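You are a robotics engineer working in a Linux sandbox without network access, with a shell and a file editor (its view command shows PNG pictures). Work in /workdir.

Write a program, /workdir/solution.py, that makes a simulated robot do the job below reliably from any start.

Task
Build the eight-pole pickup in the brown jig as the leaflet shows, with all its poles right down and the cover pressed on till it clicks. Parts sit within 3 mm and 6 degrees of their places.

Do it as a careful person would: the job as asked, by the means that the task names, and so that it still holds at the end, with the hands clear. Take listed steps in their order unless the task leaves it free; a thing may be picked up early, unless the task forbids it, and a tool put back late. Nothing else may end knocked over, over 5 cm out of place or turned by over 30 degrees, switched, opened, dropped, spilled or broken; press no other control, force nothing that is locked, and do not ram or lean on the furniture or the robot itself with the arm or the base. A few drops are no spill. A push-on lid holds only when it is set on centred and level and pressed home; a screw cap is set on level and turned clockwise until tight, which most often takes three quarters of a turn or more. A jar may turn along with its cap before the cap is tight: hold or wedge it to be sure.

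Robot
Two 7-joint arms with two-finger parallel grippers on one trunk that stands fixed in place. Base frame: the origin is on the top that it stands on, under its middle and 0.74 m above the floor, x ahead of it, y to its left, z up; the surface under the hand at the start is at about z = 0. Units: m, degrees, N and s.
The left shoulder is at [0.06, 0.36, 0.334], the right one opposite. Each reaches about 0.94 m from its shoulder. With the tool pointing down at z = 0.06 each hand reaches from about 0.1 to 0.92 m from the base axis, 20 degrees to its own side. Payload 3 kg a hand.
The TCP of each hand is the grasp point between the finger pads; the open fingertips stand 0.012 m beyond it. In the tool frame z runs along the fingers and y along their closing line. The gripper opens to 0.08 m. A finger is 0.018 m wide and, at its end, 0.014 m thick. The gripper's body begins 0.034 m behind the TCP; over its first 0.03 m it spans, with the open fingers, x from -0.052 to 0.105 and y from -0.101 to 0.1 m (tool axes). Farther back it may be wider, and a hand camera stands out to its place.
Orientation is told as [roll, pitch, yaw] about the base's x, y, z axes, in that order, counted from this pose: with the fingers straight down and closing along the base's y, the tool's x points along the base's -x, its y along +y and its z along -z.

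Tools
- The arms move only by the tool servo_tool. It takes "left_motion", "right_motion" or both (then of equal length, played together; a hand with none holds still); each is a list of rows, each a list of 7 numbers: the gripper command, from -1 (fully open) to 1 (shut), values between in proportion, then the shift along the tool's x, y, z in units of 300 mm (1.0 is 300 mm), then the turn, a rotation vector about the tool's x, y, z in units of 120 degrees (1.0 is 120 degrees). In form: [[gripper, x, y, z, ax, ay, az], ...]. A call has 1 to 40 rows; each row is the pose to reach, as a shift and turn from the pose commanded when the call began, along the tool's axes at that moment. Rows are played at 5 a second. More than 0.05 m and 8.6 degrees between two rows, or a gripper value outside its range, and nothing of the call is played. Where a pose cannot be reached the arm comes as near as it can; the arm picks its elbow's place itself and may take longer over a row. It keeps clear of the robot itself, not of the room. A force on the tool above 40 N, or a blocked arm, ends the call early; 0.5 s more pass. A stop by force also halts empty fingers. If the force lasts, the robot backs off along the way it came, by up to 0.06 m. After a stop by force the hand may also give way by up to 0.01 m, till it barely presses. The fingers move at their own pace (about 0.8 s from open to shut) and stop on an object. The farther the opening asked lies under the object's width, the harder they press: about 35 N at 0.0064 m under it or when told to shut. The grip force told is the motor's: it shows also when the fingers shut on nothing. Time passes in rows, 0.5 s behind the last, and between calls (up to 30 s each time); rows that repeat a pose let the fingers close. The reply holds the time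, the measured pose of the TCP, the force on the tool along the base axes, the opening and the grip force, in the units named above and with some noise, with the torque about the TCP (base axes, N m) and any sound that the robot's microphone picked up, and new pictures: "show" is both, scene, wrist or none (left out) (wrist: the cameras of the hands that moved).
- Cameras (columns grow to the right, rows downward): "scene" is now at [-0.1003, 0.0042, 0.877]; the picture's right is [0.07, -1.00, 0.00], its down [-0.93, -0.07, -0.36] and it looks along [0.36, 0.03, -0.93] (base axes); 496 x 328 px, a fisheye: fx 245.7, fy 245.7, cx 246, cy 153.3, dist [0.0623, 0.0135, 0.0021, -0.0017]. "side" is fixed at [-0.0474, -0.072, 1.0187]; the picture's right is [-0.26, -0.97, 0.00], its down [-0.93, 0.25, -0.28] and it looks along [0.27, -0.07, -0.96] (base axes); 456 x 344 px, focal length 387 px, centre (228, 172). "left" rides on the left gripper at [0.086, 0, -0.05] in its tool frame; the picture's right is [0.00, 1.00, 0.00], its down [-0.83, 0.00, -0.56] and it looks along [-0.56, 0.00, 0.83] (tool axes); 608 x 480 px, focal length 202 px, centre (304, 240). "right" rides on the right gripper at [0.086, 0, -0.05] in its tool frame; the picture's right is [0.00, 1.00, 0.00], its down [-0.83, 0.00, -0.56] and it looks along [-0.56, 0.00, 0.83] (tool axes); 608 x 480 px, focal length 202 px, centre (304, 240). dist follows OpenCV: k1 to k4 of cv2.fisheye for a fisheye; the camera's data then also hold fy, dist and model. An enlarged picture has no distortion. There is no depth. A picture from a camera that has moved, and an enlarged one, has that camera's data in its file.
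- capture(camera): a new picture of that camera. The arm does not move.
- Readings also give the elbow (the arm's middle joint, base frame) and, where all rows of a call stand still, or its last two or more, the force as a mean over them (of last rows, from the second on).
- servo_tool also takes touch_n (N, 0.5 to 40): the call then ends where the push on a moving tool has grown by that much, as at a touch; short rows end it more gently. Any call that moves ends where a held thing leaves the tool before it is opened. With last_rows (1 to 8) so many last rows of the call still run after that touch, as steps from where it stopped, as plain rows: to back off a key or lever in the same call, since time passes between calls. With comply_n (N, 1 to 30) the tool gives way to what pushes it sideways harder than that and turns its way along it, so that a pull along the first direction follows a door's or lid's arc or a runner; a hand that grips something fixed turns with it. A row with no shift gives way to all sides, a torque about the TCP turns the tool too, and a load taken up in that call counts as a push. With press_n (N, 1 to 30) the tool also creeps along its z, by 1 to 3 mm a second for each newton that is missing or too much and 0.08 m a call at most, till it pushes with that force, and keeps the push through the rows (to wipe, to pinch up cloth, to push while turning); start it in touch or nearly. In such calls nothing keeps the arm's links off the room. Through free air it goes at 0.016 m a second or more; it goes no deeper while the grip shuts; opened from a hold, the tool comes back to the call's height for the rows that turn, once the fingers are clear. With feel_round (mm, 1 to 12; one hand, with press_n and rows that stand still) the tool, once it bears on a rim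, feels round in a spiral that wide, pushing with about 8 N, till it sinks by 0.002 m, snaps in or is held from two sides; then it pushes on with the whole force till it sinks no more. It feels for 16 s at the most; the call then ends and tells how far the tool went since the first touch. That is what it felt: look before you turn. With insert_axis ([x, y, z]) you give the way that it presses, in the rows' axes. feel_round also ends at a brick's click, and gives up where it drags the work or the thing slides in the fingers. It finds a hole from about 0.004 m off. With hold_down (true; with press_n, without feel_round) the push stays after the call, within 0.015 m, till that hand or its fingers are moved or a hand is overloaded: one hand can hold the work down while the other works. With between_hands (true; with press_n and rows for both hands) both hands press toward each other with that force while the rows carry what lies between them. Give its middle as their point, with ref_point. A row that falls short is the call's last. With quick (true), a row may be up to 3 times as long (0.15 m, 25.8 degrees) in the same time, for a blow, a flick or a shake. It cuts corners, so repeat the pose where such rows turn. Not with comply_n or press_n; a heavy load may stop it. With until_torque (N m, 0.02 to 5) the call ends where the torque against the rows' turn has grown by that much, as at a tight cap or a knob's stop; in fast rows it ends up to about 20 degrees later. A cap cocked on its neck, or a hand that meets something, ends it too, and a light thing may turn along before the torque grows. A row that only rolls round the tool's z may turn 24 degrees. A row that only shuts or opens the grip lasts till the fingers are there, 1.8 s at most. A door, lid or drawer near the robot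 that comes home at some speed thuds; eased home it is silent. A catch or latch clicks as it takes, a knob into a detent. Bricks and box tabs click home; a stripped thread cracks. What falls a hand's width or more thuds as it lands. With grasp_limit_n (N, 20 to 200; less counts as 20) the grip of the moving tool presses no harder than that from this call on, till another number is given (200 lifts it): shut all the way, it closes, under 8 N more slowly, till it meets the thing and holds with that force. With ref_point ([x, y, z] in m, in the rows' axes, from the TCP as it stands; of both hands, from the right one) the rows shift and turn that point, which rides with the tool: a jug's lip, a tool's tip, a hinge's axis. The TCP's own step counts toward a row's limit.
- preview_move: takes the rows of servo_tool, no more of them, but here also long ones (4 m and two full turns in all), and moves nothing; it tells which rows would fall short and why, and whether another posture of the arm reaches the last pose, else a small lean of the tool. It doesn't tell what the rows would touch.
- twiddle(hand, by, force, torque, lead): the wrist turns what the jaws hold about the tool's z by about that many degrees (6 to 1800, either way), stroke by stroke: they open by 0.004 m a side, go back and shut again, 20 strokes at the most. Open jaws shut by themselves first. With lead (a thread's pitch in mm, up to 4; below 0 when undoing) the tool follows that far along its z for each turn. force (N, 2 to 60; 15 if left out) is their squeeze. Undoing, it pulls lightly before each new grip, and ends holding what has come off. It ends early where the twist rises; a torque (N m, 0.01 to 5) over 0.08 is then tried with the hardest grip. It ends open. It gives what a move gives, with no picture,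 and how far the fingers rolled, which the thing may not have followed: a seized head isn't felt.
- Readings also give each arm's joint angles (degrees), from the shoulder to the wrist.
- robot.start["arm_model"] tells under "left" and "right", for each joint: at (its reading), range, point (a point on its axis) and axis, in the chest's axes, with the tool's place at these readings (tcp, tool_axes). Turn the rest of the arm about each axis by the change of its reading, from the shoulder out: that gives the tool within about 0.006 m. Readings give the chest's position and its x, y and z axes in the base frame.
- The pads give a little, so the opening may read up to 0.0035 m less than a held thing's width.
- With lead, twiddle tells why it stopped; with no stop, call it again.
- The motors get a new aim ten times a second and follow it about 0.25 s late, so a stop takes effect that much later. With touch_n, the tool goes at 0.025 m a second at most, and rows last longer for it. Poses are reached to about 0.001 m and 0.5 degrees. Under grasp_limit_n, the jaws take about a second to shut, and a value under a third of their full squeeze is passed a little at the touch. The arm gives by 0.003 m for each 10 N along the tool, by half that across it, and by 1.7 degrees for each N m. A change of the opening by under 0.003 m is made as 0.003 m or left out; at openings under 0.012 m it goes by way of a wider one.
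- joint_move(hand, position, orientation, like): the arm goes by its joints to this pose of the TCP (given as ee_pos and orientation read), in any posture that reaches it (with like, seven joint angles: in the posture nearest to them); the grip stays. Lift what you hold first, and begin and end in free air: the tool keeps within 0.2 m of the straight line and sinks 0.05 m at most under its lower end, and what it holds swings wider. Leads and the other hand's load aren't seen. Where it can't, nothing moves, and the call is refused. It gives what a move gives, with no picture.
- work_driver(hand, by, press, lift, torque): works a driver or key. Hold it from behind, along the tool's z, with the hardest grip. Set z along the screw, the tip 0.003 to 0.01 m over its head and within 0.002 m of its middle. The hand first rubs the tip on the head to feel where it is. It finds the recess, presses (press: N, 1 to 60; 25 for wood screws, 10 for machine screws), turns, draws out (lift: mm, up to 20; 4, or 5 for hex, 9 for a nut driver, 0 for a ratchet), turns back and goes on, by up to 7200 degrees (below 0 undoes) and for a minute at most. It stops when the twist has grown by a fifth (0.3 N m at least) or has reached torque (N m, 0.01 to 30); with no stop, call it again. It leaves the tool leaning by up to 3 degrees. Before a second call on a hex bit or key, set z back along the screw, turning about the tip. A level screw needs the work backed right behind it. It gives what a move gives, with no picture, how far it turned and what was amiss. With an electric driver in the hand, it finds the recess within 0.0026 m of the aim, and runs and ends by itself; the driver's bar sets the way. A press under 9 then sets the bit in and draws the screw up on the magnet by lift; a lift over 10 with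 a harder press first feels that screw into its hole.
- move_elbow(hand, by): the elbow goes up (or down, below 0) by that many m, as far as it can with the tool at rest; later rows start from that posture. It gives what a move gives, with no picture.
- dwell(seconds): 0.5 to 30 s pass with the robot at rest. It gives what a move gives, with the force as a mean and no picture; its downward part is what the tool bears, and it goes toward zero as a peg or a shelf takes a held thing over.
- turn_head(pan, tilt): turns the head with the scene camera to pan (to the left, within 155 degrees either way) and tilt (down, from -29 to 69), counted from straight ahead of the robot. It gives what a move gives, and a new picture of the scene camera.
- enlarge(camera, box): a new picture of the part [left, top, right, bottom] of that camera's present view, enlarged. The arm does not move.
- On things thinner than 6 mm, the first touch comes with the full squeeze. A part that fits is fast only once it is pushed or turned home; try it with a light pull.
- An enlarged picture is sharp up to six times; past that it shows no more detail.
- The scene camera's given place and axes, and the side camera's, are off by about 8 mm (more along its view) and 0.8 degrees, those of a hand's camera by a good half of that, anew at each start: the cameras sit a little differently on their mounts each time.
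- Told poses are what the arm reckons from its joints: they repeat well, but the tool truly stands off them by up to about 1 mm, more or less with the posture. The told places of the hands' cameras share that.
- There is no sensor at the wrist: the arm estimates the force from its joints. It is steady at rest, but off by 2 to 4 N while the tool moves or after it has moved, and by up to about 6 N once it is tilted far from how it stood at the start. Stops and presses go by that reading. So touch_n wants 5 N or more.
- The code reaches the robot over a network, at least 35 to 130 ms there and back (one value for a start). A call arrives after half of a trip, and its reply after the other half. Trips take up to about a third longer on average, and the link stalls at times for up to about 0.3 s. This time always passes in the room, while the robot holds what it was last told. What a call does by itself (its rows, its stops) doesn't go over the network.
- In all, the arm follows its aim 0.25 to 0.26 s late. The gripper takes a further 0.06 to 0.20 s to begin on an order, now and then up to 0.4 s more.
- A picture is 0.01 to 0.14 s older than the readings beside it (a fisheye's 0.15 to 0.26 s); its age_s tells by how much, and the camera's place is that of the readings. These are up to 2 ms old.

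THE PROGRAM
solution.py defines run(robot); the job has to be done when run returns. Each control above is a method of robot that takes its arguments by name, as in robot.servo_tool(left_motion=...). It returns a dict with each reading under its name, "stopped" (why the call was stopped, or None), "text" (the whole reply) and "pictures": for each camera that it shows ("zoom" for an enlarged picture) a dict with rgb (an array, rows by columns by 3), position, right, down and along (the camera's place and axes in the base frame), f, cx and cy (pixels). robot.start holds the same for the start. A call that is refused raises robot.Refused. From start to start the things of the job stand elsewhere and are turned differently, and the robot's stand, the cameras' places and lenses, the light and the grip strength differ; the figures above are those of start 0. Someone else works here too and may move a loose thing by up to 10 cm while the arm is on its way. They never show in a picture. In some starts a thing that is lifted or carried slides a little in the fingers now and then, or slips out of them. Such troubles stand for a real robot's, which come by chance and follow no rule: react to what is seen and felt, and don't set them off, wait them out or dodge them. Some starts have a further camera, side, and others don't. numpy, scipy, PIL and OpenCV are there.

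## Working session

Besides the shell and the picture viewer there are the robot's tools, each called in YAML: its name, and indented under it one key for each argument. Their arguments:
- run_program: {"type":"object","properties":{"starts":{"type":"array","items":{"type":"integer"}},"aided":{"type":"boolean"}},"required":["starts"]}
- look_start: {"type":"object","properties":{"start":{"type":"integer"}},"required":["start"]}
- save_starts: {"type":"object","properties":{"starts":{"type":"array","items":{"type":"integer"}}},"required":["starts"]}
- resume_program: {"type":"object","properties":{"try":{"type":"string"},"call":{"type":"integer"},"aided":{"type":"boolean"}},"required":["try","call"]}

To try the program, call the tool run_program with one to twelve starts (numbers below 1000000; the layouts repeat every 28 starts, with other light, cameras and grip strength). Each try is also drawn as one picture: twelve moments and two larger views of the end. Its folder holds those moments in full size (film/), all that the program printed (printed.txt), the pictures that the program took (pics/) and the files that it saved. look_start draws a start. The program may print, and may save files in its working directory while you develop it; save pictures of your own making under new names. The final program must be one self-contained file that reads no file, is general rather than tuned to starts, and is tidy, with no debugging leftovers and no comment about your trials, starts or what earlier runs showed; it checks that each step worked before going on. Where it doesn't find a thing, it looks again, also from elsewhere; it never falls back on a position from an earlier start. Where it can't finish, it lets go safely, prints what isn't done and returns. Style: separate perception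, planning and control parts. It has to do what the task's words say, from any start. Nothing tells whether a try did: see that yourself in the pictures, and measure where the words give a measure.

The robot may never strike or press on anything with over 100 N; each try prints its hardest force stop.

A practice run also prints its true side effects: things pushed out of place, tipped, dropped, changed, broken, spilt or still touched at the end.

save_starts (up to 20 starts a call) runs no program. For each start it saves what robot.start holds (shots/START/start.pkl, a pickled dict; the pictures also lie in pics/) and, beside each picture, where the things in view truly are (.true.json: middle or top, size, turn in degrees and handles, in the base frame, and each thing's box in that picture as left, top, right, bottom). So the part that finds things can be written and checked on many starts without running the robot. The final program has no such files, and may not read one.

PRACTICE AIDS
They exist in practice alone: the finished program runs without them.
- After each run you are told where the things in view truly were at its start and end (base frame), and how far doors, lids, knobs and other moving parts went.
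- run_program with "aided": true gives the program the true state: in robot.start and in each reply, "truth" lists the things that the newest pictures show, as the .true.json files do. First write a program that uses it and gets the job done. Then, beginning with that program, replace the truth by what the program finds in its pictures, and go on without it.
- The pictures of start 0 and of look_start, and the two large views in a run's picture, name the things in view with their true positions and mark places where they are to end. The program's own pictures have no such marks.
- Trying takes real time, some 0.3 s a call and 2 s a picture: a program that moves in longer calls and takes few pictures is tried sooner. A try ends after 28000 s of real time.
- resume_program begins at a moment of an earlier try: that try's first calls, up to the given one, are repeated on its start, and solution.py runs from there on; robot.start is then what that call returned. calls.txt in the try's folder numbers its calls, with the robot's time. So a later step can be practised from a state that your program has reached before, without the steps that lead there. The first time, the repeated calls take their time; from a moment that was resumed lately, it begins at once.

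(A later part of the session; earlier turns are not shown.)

```bash
cd /workdir && cat src/80_task.py dev.py tr.sh show.py mk.sh ed.py; ls runs
```

```text
# =============================================================================
# The task
# =============================================================================

LOOKOUTS = {"right": ((380, -560, HIGH_UP, 0, 26), (300, -380, HIGH_UP, 0, 18)),
            "left": ((370, -220, HIGH_UP, 0, 26), (250, -40, HIGH_UP, 0, 12))}
LOOKOUT_SHIFTS = ((0, 0, 0, 0, 0), (-40, 55, 0, 0, 0), (-30, -30, 0, 0, 0))
SURVEYED = [(x, y, 0) for x in (50, 500) for y in (-660, 40)]
MOST_SETBACKS = 30


class Job:
    """Puts the parts in one by one, in the leaflet's order."""

    def __init__(self, robot):
        self.bench = Bench()
        self.arms = {hand: Arm(robot, hand) for hand in HANDS}
        self.planner = Planner(self.bench, self.arms)
        self.pilot = Pilot(self.arms, self.planner.reach, self.bench)
        self.grip, self.surveys = None, 0

    def build(self):
        """Works till all is done or nothing more helps."""
        must_look, setbacks, moves = True, 0, 0
        while self.left_to_do() and setbacks < MOST_SETBACKS and moves < 100:
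            shape, moves = self.left_to_do()[0], moves + 1
            try:
                if must_look or not any(thing.shape is shape for thing in self.bench.loose):
                    self.survey()
                must_look = False
                self.advance(shape)
            except Setback as setback:
                print(f"Setback: {setback}.")
                must_look, setbacks = must_look or isinstance(setback, Lost), setbacks + 1

    def left_to_do(self):
        built = [thing.shape for thing in self.bench.built]
        return [shape for shape, count in PARTS for _ in range(count - built.count(shape))]

    def survey(self):
        """Looks over the whole bench with both hands, each time from other places."""
        shift, self.surveys = LOOKOUT_SHIFTS[self.surveys % len(LOOKOUT_SHIFTS)], self.surveys + 1
        close, wide = [], []
        for hand, stations in LOOKOUTS.items():
            arm = self.pilot.engage(hand)
            self.pilot.rise(arm)
            for station in stations:
                if self.pilot.hop(arm, tool_pose(*np.add(station, shift))) and (arm.calibrated or arm.calibrate()):
                    wide.append(arm.overview())
                    close.append(arm.mosaic(SURVEYED))
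        if not close or not self.bench.read_survey(close, wide):
            raise Lost("the jig does not show")

    def advance(self, shape):
        """Makes one move towards getting a part of this kind into its seat."""
        move = self.planner.next_move(shape)
        if move is None:
            raise Lost(f"no {shape.name} is found where it can be taken")
        arm = self.pilot.engage(move.hand)
        self.planner.hand = move.hand
        self.approach(arm, move)
        if move.drags:
            return self.drag(arm, move)
        try:
            self.take(arm, move)
            self.carry(arm, move)
            if move.seat:
                self.insert(arm, move)
            else:
                self.set_down(arm, move.end.tool @ inverse(move.hold), move.end.opening)
        except Setback:
            self.empty_hand(arm, move)
            raise

    # ------------------------------------------------------------------------- looking closely

    def look_at(self, arm, thing, shift=4.0, turn=3.0, focus=None, view=None, hidden_by=()):
        """Finds a thing again near its last place; False if it is in view and not there."""
        view = view or arm.look_at(bounds_of(thing, shift + 3))
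        screens = [*self.bench.screens(thing), *hidden_by]
        if share_seen(thing, view, screens) < 0.15:
            return True
        fit = sighting(thing, view, screens, shift, turn, focus)
        if fit.support > 0.3:
            self.bench.move(thing, fit.pose)
        return fit.support > 0.3

    def look_at_seat(self, arm, seat, part):
        """Finds the jig and then what the part goes onto; gives the close view of both."""
        mouth = seat.pose[:3, 3] + HANDLING[seat.shape].mouth * UP
        if not self.look_at(arm, self.bench.jig, focus=mouth, hidden_by=[part.hull]):
            raise Lost("the jig is not where it was")
        view = arm.look_at(np.vstack([bounds_of(part), bounds_of(Thing(seat.shape, seat.pose), 10.0)]))
        mouth = seat.pose[:3, 3] + HANDLING[seat.shape].mouth * UP
        if seat.mate is not self.bench.jig:
            self.look_at(arm, seat.mate, 1.5, 1.5, mouth, view, [part.hull])
        return view

    # ------------------------------------------------------------------------- taking and setting down

    def approach(self, arm, move):
        """Hovers over the part and fits the grasp to what shows from there."""
        thing, start = move.thing, move.start
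        self.planner.tried.append(start.tool)
        arm.asked_opening = start.opening
        self.pilot.travel(arm, hovering(start.tool, self.bench), start.posture, [start.tool])
        thing.pose = start.tool @ inverse(move.hold)
        for other in [thing, *self.bench.near_hand(start.tool, start.opening, thing)]:
            if not self.look_at(arm, other):
                raise Lost(f"the {other.shape.name} is not where it was")
        start.tool = thing.pose @ move.hold
        if Room(self.bench, [thing]).spare(start.tool, start.opening, rise=25.0) < -0.6:
            raise Setback(f"there is less room round the {thing.shape.name} than it seemed")

    def take(self, arm, move):
        thing, tool = move.thing, move.start.tool
        arm.align(hovering(tool, self.bench, floor=transform(thing.pose, thing.shape.hull.corners)[:, 2].max() + 4), 0.7)
        if arm.lower(tool, 8.0) > 1.5:
            raise Lost(f"the fingers meet something beside the {thing.shape.name}")
        arm.set_opening(0.0, rest=5)
        if abs(arm.opening - thing.shape.size[1] + 1) > 2.5:
            raise Lost(f"the fingers do not shut on the {thing.shape.name}")
        self.bench.loose.remove(thing)
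        hold = raised(move.hold, 0.0)
        resting = thing.pose[2, 3]
        guess = arm.pose @ inverse(hold)
        hold = inverse(raised(guess, resting - guess[2, 3])) @ arm.pose
        self.grip = Grip(thing, arm.pose, hold, arm.look_at(bounds_of(thing)), self.bench.screens(thing))

    def check_grip(self, arm):
        if abs(arm.opening - self.grip.thing.shape.size[1] + 1) > 3.5:
            name, self.grip = self.grip.thing.shape.name, None
            raise Lost(f"the {name} has slipped out of the fingers")

    def carry(self, arm, move):
        self.pilot.lift(arm, self.grip.load)
        self.check_grip(arm)
        tool = move.end.tool @ inverse(move.hold) @ inverse(self.grip.pose)
        onward = raised(tool, HANDLING[move.thing.shape].mouth - HANDLING[move.thing.shape].entry if move.seat else 0)
        self.pilot.travel(arm, hovering(tool, self.bench, self.grip.load), move.end.posture, [onward], self.grip.load)
        self.check_grip(arm)
        self.grip.thing.pose = arm.pose @ self.grip.pose

    def set_down(self, arm, goal, opening):
        thing = self.grip.thing
        self.grip.follow_slide(arm.pose, arm.look_at(bounds_of(thing, 10.0)), self.bench.screens(thing))
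        arm.lower(raised(goal @ inverse(self.grip.pose), -2.0))
        self.check_grip(arm)
        self.let_go(arm, opening)
        thing.pose = flattened(goal, 0.0)
        self.bench.loose.append(thing)

    def let_go(self, arm, opening):
        self.grip = None
        arm.set_opening(opening, rest=4)
        self.pilot.lift(arm)

    def empty_hand(self, arm, move):
        """After a setback: a part that is still held goes back to where it came from."""
        if self.grip:
            self.check_grip(arm)
            self.pilot.lift(arm, self.grip.load)
            goal = move.start.tool @ inverse(move.hold)
            tool = goal @ inverse(self.grip.pose)
            self.pilot.travel(arm, hovering(tool, self.bench, self.grip.load), move.start.posture, [tool], self.grip.load)
            self.grip.thing.pose = arm.pose @ self.grip.pose
            self.set_down(arm, goal, move.start.opening)
        else:
            self.let_go(arm, move.start.opening)

    def drag(self, arm, move):
        """Draws a part along the bench under the fingertips."""
        thing = move.thing
        goal = move.end.tool @ inverse(move.hold)
        arm.lower(raised(move.start.tool, -3.0))
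        arm.press(8.0, [raised(move.end.tool, arm.aim[2, 3] - move.end.tool[2, 3])])
        self.pilot.lift(arm)
        distance, angle = gap_between(thing.pose, goal)
        start = thing.pose
        for share in (0.8, 0.25):
            thing.pose = blend(start, goal, share)
            if self.look_at(arm, thing, 5 + 0.3 * distance, 5 + 0.3 * angle):
                return
        raise Lost(f"the {thing.shape.name} has not followed the fingers")

    # ------------------------------------------------------------------------- building

    def insert(self, arm, move):
        """Sets the held part into its seat, lets go and checks that it sits right down."""
        seat, grip, handling = move.seat, self.grip, HANDLING[move.seat.shape]
        thing, turn = grip.thing, motion(rz=yaw_of(inverse(seat.pose) @ move.end.tool @ inverse(move.hold)))
        for _ in range(3):
            view = self.look_at_seat(arm, seat, thing)
            if not grip.follow_slide(arm.pose, view, self.bench.screens(thing)):
                raise Setback(f"the {thing.shape.name} does not show in the fingers")
            tool = seat.pose @ turn @ inverse(grip.pose)
            lift, opening = lowest_release(Room(self.bench), thing.shape, tool)
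            if lift is None:
                raise Setback(f"the {thing.shape.name} is held so that it cannot be set in")
            arm.align(raised(tool, handling.mouth + 2.5), 0.3, thing.shape.size[0] / 2)
            entered = self.enter(arm, thing.shape, tool, lift)
            self.check_grip(arm)
            if entered:
                break
            self.pilot.lift(arm, grip.load)
            self.check_grip(arm)
            thing.pose = arm.pose @ grip.pose
        else:
            raise Setback(f"the {thing.shape.name} does not go in")
        clicked = thing.shape is not COVER or self.press_home(arm)
        self.let_go(arm, opening)
        for attempt in range(4):
            thing.pose = seat.pose @ turn
            if self.sits(arm, seat, thing) and clicked:
                thing.mate = seat.mate
                return self.bench.built.append(thing)
            if attempt < 3:
                arm, clicked = self.settle(seat, 2.0 + attempt)
        raise Lost(f"the {thing.shape.name} does not sit right")

    def settle(self, seat, radius):
        """Presses on a part that lies high and works it round in a small circle; True at a click."""
        presses = self.planner.presses(Thing(seat.shape, seat.pose), Room(self.bench))
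        if not presses:
            raise Lost(f"the {seat.shape.name} cannot be pressed down")
        _, hand, _, stance = presses[0]
        arm = self.pilot.engage(hand)
        arm.asked_opening = stance.opening
        self.pilot.travel(arm, hovering(raised(stance.tool, 12), self.bench), stance.posture, [stance.tool])
        arm.lower(raised(stance.tool, -2.0))
        circle = [shifted(arm.aim, (*point, 0)) for point in radius * ring(1.0, pieces=12)]
        arm.press(6.0, [*circle, circle[0], arm.aim])
        clicked = seat.shape is not COVER or self.press_home(arm)
        self.pilot.lift(arm)
        return arm, clicked

    def enter(self, arm, shape, tool, lift):
        """Lowers the part into its seat, feeling round for it if it comes down on the rim."""
        low_enough = lift + min(2.8 if shape is COVER else 1.5, (HANDLING[shape].mouth - lift) / 2 + 0.4)
        arm.lower(raised(tool, lift if shape is POLE else lift - 4))
        if arm.pose[2, 3] - tool[2, 3] > low_enough:
            arm.press(10.0, feel_round=3)
        return arm.pose[2, 3] - tool[2, 3] <= low_enough

    @staticmethod
    def press_home(arm):
        """Presses harder and harder until the click is heard."""
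        for force in (20.0, 26.0, 30.0):
            arm.press(force)
            if arm.reply.get("heard") == "snap":
                return True
        return False

    def sits(self, arm, seat, thing):
        turn = inverse(seat.pose) @ thing.pose
        view = self.look_at_seat(arm, seat, thing)
        thing.pose = seat.pose @ turn
        fit = seated_fit(thing, view, self.bench.screens(thing))
        pose = along_sight(fit.pose, (0, 0, thing.shape.size[2]), view, thing.pose[2, 3] + thing.shape.size[2])
        off = np.linalg.norm(pose[:2, 3] - thing.pose[:2, 3])
        self.verdict = fit.support, off, motion_of(inverse(thing.pose) @ fit.pose)
        sits = fit.support > 0.3 and off < 1.4 * HANDLING[thing.shape].play + 0.8 and tilt_of(pose) < 2
        thing.pose = flattened(pose, thing.pose[2, 3]) if sits else fit.pose
        return sits

    def finish(self):
        """Takes the hands clear and tells what is left undone."""
        for arm in self.arms.values():
            self.pilot.rise(arm)
        left = self.left_to_do()
        print("Not put in: " + ", ".join(shape.name for shape in left) if left else "The pickup is built.")


def run(robot):
    job = Job(robot)
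    job.build()
    job.finish()


# ---- development logging
import pickle, time, traceback, sys
np.set_printoptions(suppress=True,precision=2,linewidth=220)
LOG=[]; TXT=[]; CALLS=[0]
def say(*a): TXT.append(f'[{CALLS[0]}] '+' '.join(map(str,a)))
def desc(T): return f"({T[0,3]:.2f},{T[1,3]:.2f},{T[2,3]:.2f}) yaw {yaw_of(T):.2f} tilt {motion_of(inverse(flattened(T))@T)[3:5]}"
def wrap(obj,name,after):
    f=getattr(obj,name)
    def g(*a,**k):
        r=f(*a,**k); after(r,*a,**k); return r
    setattr(obj,name,g)
def _follow(r,a,path,stride=40,opening=None,rest=1,**o):
    e=a.pose[:3,3]-path[-1][:3,3]; o.pop('insert_axis',0)
    ex={k:v for k,v in a.reply.items() if k not in ('stopped','text','clock','pictures','chest position','chest axes','head pan, tilt','truth') and not k.startswith(('left_','right_')) and 'joints allow' not in k and 'stopped' not in k}
    say(f"   {a.hand[0]} follow t={a.reply['clock']:.0f} {station_of(a.pose).round(1)} err {e} F {a.force.round(1)} w {a.opening:.1f} {o or ''} {'' if r else 'NO'} {(a.reply['stopped'] or '')[:110]} {ex or ''}")
wrap(Arm,'follow',_follow)
wrap(Arm,'jump',lambda r,a,g,like: say(f"   {a.hand[0]} jump t={a.reply['clock']:.0f} {station_of(g).round()} {r} q {a.joints.round()} dq {np.abs(a.joints-like).max():.0f} w {a.opening:.1f} {(a.reply['stopped'] or '')[:110]}"))
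wrap(Arm,'shortfall',lambda r,a,p: r and say('   SHORT',len(p),station_of(p[-1]).round(),r[:200]))
wrap(Arm,'calibrate',lambda r,a: say('cal',a.hand,r,motion_of(a.mount@inverse(CAMERA_MOUNT))))
wrap(Pilot,'travel',lambda r,p,a,g,post,*x,**k: say('   arrived q',a.joints.round(),'planned',post.round(),'clear',p.reach[a.hand].clearance(a.joints)[0].round()))
wrap(Planner,'next_move',lambda m,p,s: say('MOVE',s.name,m and (m.hand,m.thing.shape.name,'drag' if m.drags else 'seat' if m.seat else 'relay',round(float(m.cost),1),str(station_of(m.start.tool).round()),m.start.opening,str(station_of(m.end.tool).round()))))
def _survey(r,b,close,wide):
    say('SURVEY',r,r and desc(b.jig.pose),[(t.shape.name,*t.place.round().tolist(),round(t.support,2)) for t in b.loose+b.fixtures+b.leaflets])
    LOG.append(dict(tag='survey',call=CALLS[0],close=[pack(v) for v in close],wide=[pack(v) for v in wide],jig=r and b.jig.pose,built=[(t.shape.name,t.pose) for t in b.built],loose=[(t.shape.name,t.pose) for t in b.loose]))
wrap(Bench,'read_survey',_survey)
def pack(v): return dict(png=cv2.imencode('.jpg',v.rgb,[1,97])[1],f=v.focal,c=v.centre,pose=v.pose,opening=v.opening,screens=[s.corners for s in v.screens])
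_locate=locate
def locate(shape,guess,views,span,leeway=None,screens=()):
    f=_locate(shape,guess,views,span,leeway,screens); who=sys._getframe(1).f_code.co_name
    if who in ('sighting','fit','seated_fit'):
        say(f'  {who} {shape.name} sup {f.support:.2f} n {f.count} moved {motion_of(inverse(guess)@f.pose)} f {views[0].focal:.0f}')
        LOG.append(dict(tag=who,call=CALLS[0],shape=shape.name,guess=guess,views=[pack(v) for v in views],span=span,leeway=leeway,screens=[s.corners for s in screens],fit=f.pose,support=f.support))
    return f
wrap(Job,'sits',lambda r,j,a,s,t: say('SITS',t.shape.name,r,j.verdict,'rel',motion_of(inverse(s.pose)@t.pose)[:3]))
wrap(Job,'enter',lambda r,j,a,s,tool,lift: say('ENTER',s.name,r,'lift',lift,'off',a.pose[:3,3]-tool[:3,3]))
_print=print
def print(*a): say('!!',*a); _print(f'[{CALLS[0]}]',*a)
_run=run
def run(robot):
    t0=time.time()
    for n in ('servo_tool','joint_move','capture','enlarge','preview_move','dwell','move_elbow'):
        wrap(robot,n,lambda r,*a,**k: (CALLS.__setitem__(0,CALLS[0]+1), r.get('heard') and say('HEARD',r['heard'])))
    try: _run(robot)
    except Exception: print(traceback.format_exc()[-900:])
    finally:
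        _print('real',round(time.time()-t0),'calls',CALLS[0]); open('trace.txt','w').write('\n'.join(TXT)+'\n'); pickle.dump(LOG,open('log.pkl','wb'))
#!/bin/bash
# tr.sh dir from to : trace lines between calls
awk -v a=$2 -v b=$3 '{c=substr($1,2)+0; if(c>=a&&c<=b) print}' $1/trace.txt | sed 's/np.float64//g; s/  */ /g' | cut -c1-${4:-210}
# show.py run_dir call[:index] ...   overlays of logged fits
import sys,pickle,off
from lib import *
np.set_printoptions(suppress=True,precision=2,linewidth=200)
SH={s.name:s for s in (JIG,BASEPLATE,MAGNET,COIL,POLE,COVER,RACK,BOXES[0])}
def unpack(p):
    v=View(dict(rgb=cv2.imdecode(p['png'],1),f=p['f'],cx=p['c'][0]+.5,cy=p['c'][1]+.5),p['pose'],[Solid(c) for c in p['screens']],p['opening']); return v
def load(d): return pickle.load(open(d+'/log.pkl','rb'))
def overlay(v,items,text=''):
    im=v.rgb[:,:,::-1].copy()
    for shape,pose,screens,col in items:
        for u in Outline(v,shape,pose,screens).pixels: cv2.circle(im,(int(u[0]*16),int(u[1]*16)),12,col,-1,cv2.LINE_AA,4)
    cv2.putText(im,text,(4,16),0,.5,(0,255,255),1); return im
if __name__=='__main__':
    ims=[]
    for a in sys.argv[1:]:
        if '/' in a: L=load(a); continue
        plain=a.endswith('p'); a=a.rstrip('p'); c,*i=a.split(':'); E=[e for e in L if e['call']==int(c) and e['tag']!='survey']
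        if i: E=[E[int(i[0])]]
        v=unpack(E[0]['views'][0])
        ims.append(overlay(v,[] if plain else [(SH[e['shape']],e['fit'],[Solid(c) for c in e['screens']],col) for e,col in zip(E,[(0,255,0),(255,0,255),(255,255,0),(0,0,255)]*9)],f'{c} '+' '.join(f"{e['shape']} {e['support']:.2f}" for e in E)))
    cv2.imwrite('v/a.png',off.tile(ims,min(3 if len(ims)!=4 else 2,len(ims))))
#!/bin/bash
# lib.py = all sections; solution.py = lib + optional extra file
cd /workdir; cat src/[0-9]*.py > lib.py
if [ -n "$1" ]; then cat lib.py "$@" > solution.py; fi
def edit(p,*pairs):
    s=open('/workdir/src/'+p).read()
    for a,b in zip(pairs[::2],pairs[1::2]):
        if isinstance(a,tuple):
            i=s.index(a[0]); j=s.index(a[1],i) if a[1] else len(s); s=s[:i]+b+s[j:]
        else:
            assert s.count(a)==1,(s.count(a),a); s=s.replace(a,b)
    open('/workdir/src/'+p,'w').write(s)
003_start0
004_start0
005_start0
006_start2
007_start0
007_start4
008_start0
009_start0
010_start0
010_start12
010_start2
010_start3
011_start0
011_start1
011_start10
011_start11
011_start2
011_start3
011_start4
011_start5
011_start6
011_start7
011_start8
011_start9
012_start0
012_start4
013_start0
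013_start1
013_start4
013_start6
```

```bash
cd /workdir && ./tr.sh runs/013_start0 200 250 200 | head -70; ls runs/013_start0 runs/013_start0/film
```

```text
[200] l follow t=231 [ 346.7 -313.3 76.9 -59.8 -0.1] err [-0.1 0.11 0.38] F [-3. 0.5 -0.9] w 8.3 
[202] l follow t=233 [ 313.4 -206.2 77.1 -59.8 -0.1] err [-0.11 -0.37 0.59] F [-1.6 -1.2 -1.2] w 8.3 
[202] arrived q [ 52. 35. 14. 111. -13. 36. 14.] planned [ 64. 36. 1. 111. -2. 33. 7.] clear [97.]
[203] sighting jig sup 0.69 n 435 moved [-0.42 -0.14 0.05 -0. 0. -0.01] f 401
[204] sighting coil sup 0.64 n 185 moved [ 0.03 -0.37 0.31 -0. -0. -0.09] f 810
[204] fit pole sup 0.59 n 49 moved [ 0.02 0.02 -0.12 0. 0.39 0. ] f 810
[205] l follow t=235 [ 313.5 -206.5 63.8 -59.8 -0.1] err [ 0.09 0.05 -0.01] F [-0.4 0.5 -0.3] w 8.3 
[206] l follow t=236 [ 314. -206.4 60.4 -59.8 -0.1] err [ 0.59 0.15 13.39] F [-2.2 0.9 -1.3] w 8.3 {'touch_n': 6.0} NO stopped in row 3 (left hand): the force on the tool changed by as much as was ask
[207] l follow t=238 [ 313.1 -206.4 47.2 -60.3 -0.3] err [-0.31 0.15 0.19] F [-0.7 -0.4 -0.3] w 8.3 {'touch_n': 6.0} 
[207] ENTER pole True lift 3.5 off [-0.31 0.15 3.69]
[208] l follow t=239 [ 313.1 -206.4 47.2 -60.3 -0.3] err [0. 0. 0.] F [-0.8 -0.5 -0.5] w 16.3 
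[209] l follow t=240 [ 313.2 -206.3 60.7 -60.3 -0.3] err [ 0.1 0.1 -0.14] F [-1.9 -0.4 -1.9] w 16.3 
[210] sighting jig sup 0.67 n 390 moved [ 0.3 -0.03 -0.32 -0. -0. 0.04] f 370
[211] sighting coil sup 0.57 n 167 moved [ 0.1 0.16 0.06 -0.01 -0. -0.12] f 1079
[211] seated_fit pole sup 0.59 n 56 moved [ 0.07 -0.2 0.29 0.01 0.03 -0. ] f 1079
[211] SITS pole True (0.5869232267614208, (0.4574198552112922), array([ 0.07, -0.2 , 0.29, 0.01, 0.03, -0. ])) rel [ 0.46 0.02 -0. ]
[211] MOVE pole ('left', 'pole', 'seat', 0.2, '[ 167. -178. 27. -75. 0.]', (20.5), '[ 313. -225. 43. -60. 0.]')
[213] l follow t=244 [ 165.8 -178.2 61.1 -74.8 0. ] err [-0.74 -0.2 0.39] F [ 0.9 -0.9 -0.8] w 20.5 
[213] arrived q [ 60. 29. 18. 126. -19. 27. 17.] planned [ 80. 32. -1. 125. 1. 22. 3.] clear [27.]
[214] sighting pole sup 0.68 n 97 moved [-0.57 0.92 0.15 -0. 0. 0. ] f 1212
[215] l follow t=246 [ 167.6 -177.8 39.8 -75.2 0. ] err [ 0.28 -0.47 0.3 ] F [-2.2 1. -1.3] w 20.5 
[216] l follow t=247 [ 166.8 -177.9 26.8 -75.2 0. ] err [-0.52 -0.57 -0.2 ] F [-1. -0.1 -0.4] w 20.5 {'touch_n': 8.0} 
[217] l follow t=250 [ 166.8 -177.9 26.8 -75.2 0. ] err [-0.41 -0.46 -0.16] F [-1.2 0. -0.5] w 8.3 
[218] fit pole sup 0.46 n 47 moved [-0.75 0.01 0.36 -0.02 0.13 -0. ] f 1212
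[219] l follow t=251 [ 167.2 -177.6 75.6 -75.2 0. ] err [-0.01 -0.16 -0.42] F [-1.8 0.1 -1.9] w 8.3 
[221] l follow t=253 [ 313.8 -224.9 75.8 -60. 0. ] err [ 0.36 0.24 -0.21] F [-2.6 -1.2 -2.3] w 8.3 
[221] arrived q [ 53. 37. 14. 107. -14. 38. 15.] planned [ 66. 39. 1. 106. -1. 35. 7.] clear [87.]
[222] sighting jig sup 0.73 n 471 moved [-0.14 -0.06 -0.08 0. 0.01 -0.04] f 338
[223] sighting coil sup 0.63 n 144 moved [-0.22 -0.06 -0.22 -0. 0. 0.2 ] f 809
[223] fit pole sup 0.62 n 47 moved [-0.05 -0.01 -0.05 -0.01 0.33 0. ] f 809
[224] l follow t=255 [ 313.9 -224.6 63.6 -60. 0. ] err [0.5 0.22 0.29] F [-1.6 -0.4 1.5] w 8.3 
[225] l follow t=256 [ 313.8 -224.9 63.5 -60. 0. ] err [ 0.4 -0.08 0.19] F [-2.3 -0.3 0.4] w 8.3 
[226] l follow t=257 [ 313.7 -224.9 63.7 -60. 0. ] err [ 0.3 -0.08 0.39] F [-2.8 0.6 1.4] w 8.3 
[227] l follow t=259 [ 313.7 -224.4 46.7 -60. 0. ] err [ 0.3 0.42 -0.31] F [-1.2 0.9 1.2] w 8.3 {'touch_n': 6.0} 
[227] ENTER pole True lift 4.0 off [0.3 0.42 3.69]
[228] l follow t=261 [ 313.7 -224.3 46.7 -60. 0. ] err [ 0.27 0.48 -0.28] F [-1.3 0.9 1.5] w 16.3 
[229] l follow t=262 [ 313.3 -225.1 60.8 -60. 0. ] err [-0.13 -0.32 0.07] F [-2.2 1.1 -2.7] w 16.3 
[230] sighting jig sup 0.69 n 401 moved [-0.16 0. -0.11 0. 0. -0.03] f 306
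[231] sighting coil sup 0.50 n 142 moved [ 0.06 0.14 -0.01 -0. -0. -0.03] f 1079
[231] seated_fit pole sup 0.25 n 56 moved [-0.01 0.2 0.08 -0.04 -0.02 -0. ] f 1079
[231] SITS pole False (0.24852811560665797, (0.21481873387512349), array([-0.01, 0.2 , 0.08, -0.04, -0.02, -0. ])) rel [-0.11 0.17 0.08]
[233] l follow t=265 [ 319.1 -226.8 66.1 -20. -12.1] err [-0.15 0.02 0.28] F [-2.8 -0.9 0.1] w 0.0 
[233] arrived q [ 70. 36. -4. 112. -16. 25. 62.] planned [ 78. 38. -11. 112. -6. 23. 55.] clear [83.]
[234] l follow t=267 [ 318.9 -227.3 54. -20. -12.1] err [-0.35 -0.48 2.18] F [-2. 0.2 1.5] w 0.0 {'touch_n': 6.0} NO stopped in row 5 (left hand): the force on the tool changed by as much as was asked
[235] l follow t=270 [ 319.3 -227.5 54. -20. -12.1] err [ 0.4 -0.2 0. ] F [-1.8 -1.3 5.3] w 0.0 {'press_n': 6.0} 
[236] l follow t=271 [ 319.2 -227. 58.6 -20. -12.1] err [-0.1 0.5 -3.82] F [-2.5 -1.3 -2.7] w 0.0 
[237] sighting jig sup 0.65 n 363 moved [-0.26 0.36 0.29 0. -0. 0.09] f 326
[238] sighting coil sup 0.46 n 140 moved [-0.37 0.46 0.21 0. 0. 0.15] f 1046
[238] seated_fit pole sup 0.58 n 56 moved [-0.3 -0.02 -0.21 0.07 -0.16 -0. ] f 1046
[238] SITS pole True (0.5757287672247661, (0.6163104602551657), array([-0.3 , -0.02, -0.21, 0.07, -0.16, -0. ])) rel [-0.37 -0.49 -0. ]
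[238] MOVE pole ('left', 'pole', 'seat', 0.4, '[ 281. -369. 27. -30. -0.]', (20.5), '[ 337. -168. 43. -15. 0.]')
[240] l follow t=278 [ 280.9 -369. 61. -29.8 -0.1] err [-0.05 0.31 0.29] F [-0.8 0.4 -0.7] w 19.8 
[240] l jump t=278 [ 281. -369. 151. -30. -0.] False q [ 41. 78. 61. 63. -65. 71. 66.] dq 14 w 19.8 
[240] !! Setback: the left arm was stopped on its way: None.
[240] l jump t=278 [ 281. -369. 151. -30. -0.] False q [ 41. 78. 61. 63. -65. 71. 66.] dq 14 w 19.8 
[240] !! Setback: the left arm was stopped on its way: None.
[240] l jump t=278 [ 281. -369. 151. -30. -0.] False q [ 41. 78. 61. 63. -65. 71. 66.] dq 14 w 19.8 
[240] !! Setback: the left arm was stopped on its way: None.
[240] l jump t=278 [ 281. -369. 151. -30. -0.] False q [ 41. 78. 61. 63. -65. 71. 66.] dq 14 w 19.8 
[240] !! Setback: the left arm was stopped on its way: None.
[240] l jump t=278 [ 281. -369. 151. -30. -0.] False q [ 41. 78. 61. 63. -65. 71. 66.] dq 14 w 19.8 
[240] !! Setback: the left arm was stopped on its way: None.
[240] l jump t=278 [ 281. -369. 151. -30. -0.] False q [ 41. 78. 61. 63. -65. 71. 66.] dq 14 w 19.8 
[240] !! Setback: the left arm was stopped on its way: None.
[240] l jump t=278 [ 281. -369. 151. -30. -0.] False q [ 41. 78. 61. 63. -65. 71. 66.] dq 14 w 19.8 
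[240] !! Setback: the left arm was stopped on its way: None.
[240] l jump t=278 [ 281. -369. 151. -30. -0.] False q [ 41. 78. 61. 63. -65. 71. 66.] dq 14 w 19.8 
[240] !! Setback: the left arm was stopped on its way: None.
[240] l jump t=278 [ 281. -369. 151. -30. -0.] False q [ 41. 78. 61. 63. -65. 71. 66.] dq 14 w 19.8 
[240] !! Setback: the left arm was stopped on its way: None.
runs/013_start0:
calls.txt
film
film.png
log.pkl
pics
printed.txt
solution.py
trace.txt

runs/013_start0/film:
00_0s.png
01_17s.png
02_56s.png
03_73s.png
04_94s.png
05_111s.png
06_124s.png
07_147s.png
08_173s.png
09_203s.png
10_240s.png
11_280s.png
```

```bash
cd /workdir && ./tr.sh runs/013_start1 165 225 200 | head -80; OMP_NUM_THREADS=1 python show.py runs/013_start1 174 185 185p 206
```

```text
[165] sighting jig sup 0.42 n 436 moved [ 0.97 0.77 0.42 0. -0. -0.04] f 313
[166] sighting pole sup 0.59 n 47 moved [ 0.44 0.41 0.08 0. -0. -0. ] f 1211
[167] l follow t=218 [ 373.3 -166.2 39.3 -15.2 0.1] err [ 0.51 0.32 -0.2 ] F [-0.8 -0.8 -0.1] w 20.2 
[168] l follow t=220 [ 373.2 -166.3 27. -15.2 0.1] err [0.41 0.22 0. ] F [ 0. -1. 1.1] w 20.0 {'touch_n': 8.0} 
[169] l follow t=222 [ 373.2 -166.4 27.2 -15.2 0.1] err [0.31 0.06 0.2 ] F [-0.1 -1.4 1. ] w 8.4 
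[170] fit pole sup 0.45 n 28 moved [-0.43 -0. 0.68 0. -0.05 0. ] f 1197
[171] l follow t=224 [ 372.9 -166.3 70.4 -15.2 0.1] err [0.01 0.16 0.19] F [-0.1 -0.9 -0.2] w 8.4 
[173] l follow t=225 [ 311.8 -224. 70.4 -15.5 0.2] err [-0.28 -0.63 0.2 ] F [ 0.5 -0.6 0. ] w 8.4 
[173] arrived q [ 60. 37. 6. 107. -6. 36. 55.] planned [ 66. 38. 0. 107. -0. 35. 51.] clear [101.]
[174] sighting jig sup 0.51 n 358 moved [ 0.21 0.38 1.27 0. -0. -0.03] f 414
[175] sighting coil sup 0.50 n 200 moved [-0.29 -0.54 -0.16 -0. 0. 1.3 ] f 800
[175] fit pole sup 0.52 n 51 moved [-0.8 -0.04 0.38 -0.05 0.43 -0. ] f 800
[176] l follow t=227 [ 313.8 -222.8 64. -14.5 0.2] err [0.52 0.16 0.3 ] F [ 0.6 -0.9 0. ] w 8.4 
[177] l follow t=228 [ 313.7 -222.8 64.3 -14.5 0.2] err [0.42 0.16 0.6 ] F [ 0.1 -0.4 -1.2] w 8.4 
[178] l follow t=230 [ 313.8 -222.8 63.8 -14.5 0.2] err [0.52 0.16 0.1 ] F [-0.3 -0.7 -0.1] w 8.4 
[179] l follow t=231 [ 313.9 -223. 63.9 -14.5 0.2] err [ 0.62 -0.04 0.2 ] F [ 0.2 -1. -0.4] w 8.4 
[180] l follow t=232 [ 313.2 -223. 63.6 -14.5 0.2] err [-0.08 -0.04 -0.1 ] F [ 0.1 -1.4 -0.9] w 8.4 
[181] l follow t=234 [ 313.3 -222.9 47. -14.5 0.2] err [0.02 0.06 0.1 ] F [ 0.5 -1.4 -1.4] w 8.4 {'touch_n': 6.0} 
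[181] ENTER pole True lift 3.5 off [0.02 0.06 3.6 ]
[182] l follow t=236 [ 313.4 -222.8 47. -14.5 0.2] err [0.11 0.15 0.09] F [ 0.5 -1.4 -1.2] w 16.4 
[183] l follow t=237 [ 313.3 -222.8 54.7 -14.5 0.2] err [0.01 0.15 0.18] F [ 0.7 -1.2 -1.1] w 16.4 
[184] sighting jig sup 0.55 n 341 moved [ 0.27 1.1 1.17 0. -0. 0.04] f 359
[185] sighting coil sup 0.43 n 120 moved [-0.55 -1.76 -0.04 -0. -0. -0.31] f 1013
[185] seated_fit pole sup 0.34 n 54 moved [-0.5 0.08 -0.91 0.06 -0.52 0. ] f 1013
[185] SITS pole False (0.3365001366738987, (1.7018640139756698), array([-0.5 , 0.08, -0.91, 0.06, -0.52, 0. ])) rel [ 0.21 0.46 -0.91]
[187] l follow t=240 [ 315.4 -223.8 64.1 0.4 0.1] err [-0.02 -0.17 -0.1 ] F [-0.5 -1.5 0. ] w 0.0 
[187] arrived q [ 63. 38. 3. 106. -3. 36. 69.] planned [ 66. 39. 1. 106. -1. 35. 67.] clear [86.]
[188] l follow t=242 [ 315.7 -224. 53. 0.4 0.1] err [ 0.28 -0.37 2.8 ] F [ 0.1 -0.9 0.5] w 0.0 {'touch_n': 6.0} NO stopped in row 5 (left hand): the force on the tool changed by as much as was asked; 
[189] l follow t=245 [ 315.9 -224.5 52.9 0.4 0.1] err [ 0.2 -0.5 -0.1] F [0.2 0.6 5.7] w 0.0 {'press_n': 6.0} 
[190] l follow t=246 [ 316. -224.1 52.9 0.4 0.1] err [ 0.1 0.4 -1.75] F [-0.1 -0.5 3.2] w 0.0 
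[191] sighting jig sup 0.59 n 349 moved [ 0.16 0.97 0.9 -0. 0. -0.04] f 366
[192] sighting coil sup 0.39 n 122 moved [ 0.34 1.36 -0.03 -0. 0. 0.42] f 1086
[192] seated_fit pole sup 0.00 n 0 moved [0. 0. 0. 0. 0. 0.] f 1086
[192] SITS pole False (0.0, (3.547522946691649e-07), array([0., 0., 0., 0., 0., 0.])) rel [0. 0. 0.]
[194] l follow t=254 [ 314.2 -222.8 61.6 -179.4 0. ] err [-0.15 0.29 -2.6 ] F [ 0.2 -1.8 -0.2] w 0.0 
[194] arrived q [ 32. 46. 36. 105. -39. 43. -89.] planned [ 67. 39. -0. 107. 0. 35. -113.] clear [129.]
[195] l follow t=256 [ 313.9 -223. 52.8 -179.4 -0.2] err [-0.45 0.09 2.6 ] F [ 1. -1.8 0.5] w 0.0 {'touch_n': 6.0} NO stopped in row 4 (left hand): the force on the tool changed by as much as was aske
[196] l follow t=260 [ 314.3 -223.5 52.7 -179.3 -0.1] err [ 0.4 -0.5 -0.1] F [-1.8 0.8 6.6] w 0.0 {'press_n': 6.0} 
[197] l follow t=261 [ 314.3 -223.5 52.8 -179.3 -0.2] err [ 0. 0. -1.85] F [-1.3 0. 2.7] w 0.0 
[198] sighting jig sup 0.52 n 330 moved [ 0.75 1.04 -0.04 -0. -0. 0.03] f 311
[199] seated_fit pole sup 0.00 n 0 moved [0. 0. 0. 0. 0. 0.] f 1090
[199] SITS pole False (0.0, (3.4907399764839534e-07), array([0., 0., 0., 0., 0., 0.])) rel [0. 0. 0.]
[201] l follow t=264 [ 312.8 -221.4 61.4 -179.3 0.1] err [-0.58 0.95 -2.8 ] F [-0.8 -0.8 -0.3] w 0.0 
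[201] arrived q [ 32. 45. 36. 105. -39. 43. -89.] planned [ 67. 39. -0. 107. 0. 34. -113.] clear [129.]
[202] l follow t=265 [ 313.3 -222.2 52.7 -179.4 -0.1] err [-0.08 0.15 2.5 ] F [-0.7 -1. 0.8] w 0.0 {'touch_n': 6.0} NO stopped in row 4 (left hand): the force on the tool changed by as much as was ask
[203] l follow t=269 [ 312.9 -222.6 52.5 -179.4 -0.1] err [-0.4 -0.4 -0.2] F [-0.4 -1.1 4.6] w 0.0 {'press_n': 6.0} 
[204] l follow t=270 [ 312.9 -222.5 52.6 -179.4 -0.1] err [ 0. 0.1 -2.09] F [-0.1 -1.3 1.9] w 0.0 
[205] sighting jig sup 0.51 n 340 moved [ 0.13 -0.03 -0.07 -0. -0. -0.07] f 309
[206] sighting coil sup 0.39 n 73 moved [-1.72 -1.62 0.49 -0. 0. -1.93] f 1080
[206] seated_fit pole sup 0.00 n 0 moved [0. 0. 0. 0. 0. 0.] f 1080
[206] SITS pole False (0.0, (3.7946068794454877e-07), array([0., 0., 0., 0., 0., 0.])) rel [0. 0. 0.]
[207] l follow t=273 [ 313.2 -221.9 51.8 -179.4 -0.1] err [ 0.3 0.6 -0.8] F [-0.2 -1.2 -0.3] w 20.0 
[208] l follow t=274 [ 313.1 -222.1 54. -179.3 -0.1] err [ 0.2 0.4 -0.65] F [-0.2 -1.1 -0.4] w 20.0 
[208] !! Setback: the pole does not sit right.
[210] l follow t=280 [ 279.7 -100.4 329.6 -0.1 0.1] err [-0.3 -0.4 -0.4] F [ 0.9 -1.4 -0.9] w 20.0 
[210] arrived q [ 34. -7. 29. 126. 4. 60. 61.] planned [ 49. -6. 15. 126. 2. 60. 63.] clear [145.]
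[211] l jump t=283 [450. 450. 420. -0. 0.] True q [-12. -29. -1. 134. -0. 74. -13.] dq 1 w 20.0 
[212] r jump t=285 [ 350. -500. 330. -0. 15.] True q [-23. -32. 1. 148. -5. 78. -21.] dq 0 w 79.4 
[213] r jump t=286 [ 340. -505. 330. -0. 26.] True q [-27. -26. 5. 143. -8. 87. -21.] dq 0 w 79.4 
[221] r jump t=289 [ 260. -325. 330. -0. 18.] True q [ 7. -54. 0. 161. 3. 91. 7.] dq 0 w 79.4 
```

View /workdir/v/a.png

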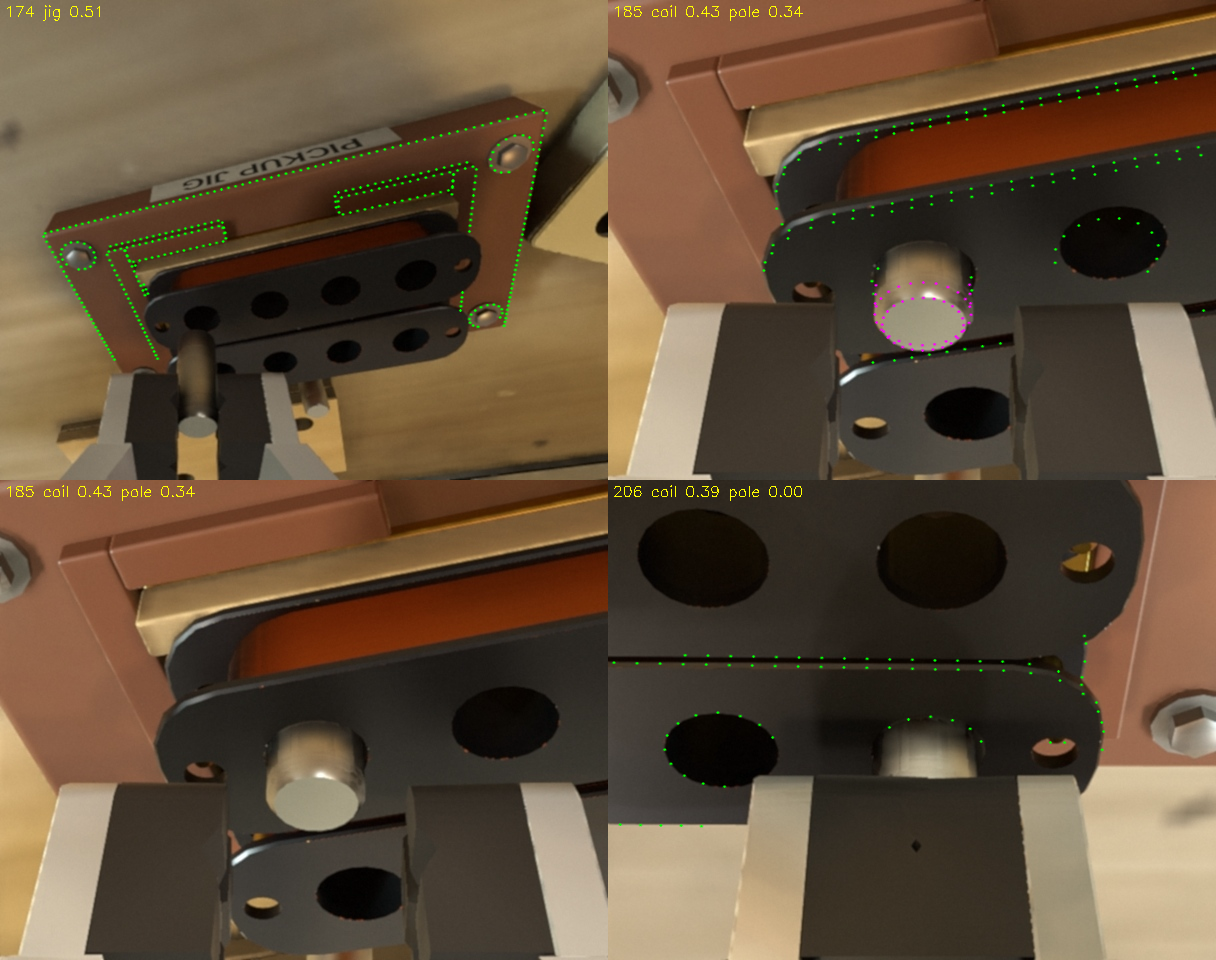

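```bash
cd /workdir && tail -5 runs/013_start0/calls.txt | cut -c1-400; cat runs/013_start0/printed.txt | tail -20 | cut -c1-200
```

```text
236 271.3 s servo_tool
237 271.4 s enlarge
238 271.8 s enlarge
239 274.5 s preview_move
240 277.6 s servo_tool
[240] ^^^^^^
  File "solution.py", line 1994, in run
    job.finish()
    ~~~~~~~~~~^^
  File "solution.py", line 1986, in finish
    self.pilot.rise(arm)
    ~~~~~~~~~~~~~~~^^^^^
  File "solution.py", line 1683, in rise
    self.travel(arm, READY[arm.hand], self.reach[arm.hand].best(READY[arm.hand])[1])
    ~~~~~~~~~~~^^^^^^^^^^^^^^^^^^^^^^^^^^^^^^^^^^^^^^^^^^^^^^^^^^^^^^^^^^^^^^^^^^^^^
  File "solution.py", line 2006, in g
    r=f(*a,**k); after(r,*a,**k); return r
  File "solution.py", line 1699, in travel
    self.arrive(arm, all(arm.jump(reach.linkage.skeleton(joints)[1][0], joints) for joints in route))
    ~~~~~~~~~~~^^^^^^^^^^^^^^^^^^^^^^^^^^^^^^^^^^^^^^^^^^^^^^^^^^^^^^^^^^^^^^^^^^^^^^^^^^^^^^^^^^^^^^
  File "solution.py", line 1715, in arrive
    raise Lost(f"the {arm.hand} arm was stopped on its way: {arm.reply['stopped']}")
<run_path>.Lost: the left arm was stopped on its way: None

real 401 calls 240
```

```bash
cd /workdir && OMP_NUM_THREADS=1 python show.py runs/013_start0 231 100 runs/013_start6 191 218 95 95p; grep -h "does not show\|slipped\|not where\|meet some\|do not shut" runs/013_start1/trace.txt | head -20
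```

```text
[882] !! Setback: the pole is not where it was.
[1125] !! Setback: the pole does not show in the fingers.
[1446] !! Setback: the pole does not show in the fingers.
[1698] !! Setback: the pole does not show in the fingers.
[1731] !! Setback: the pole does not show in the fingers.
[1777] !! Setback: the pole does not show in the fingers.
```

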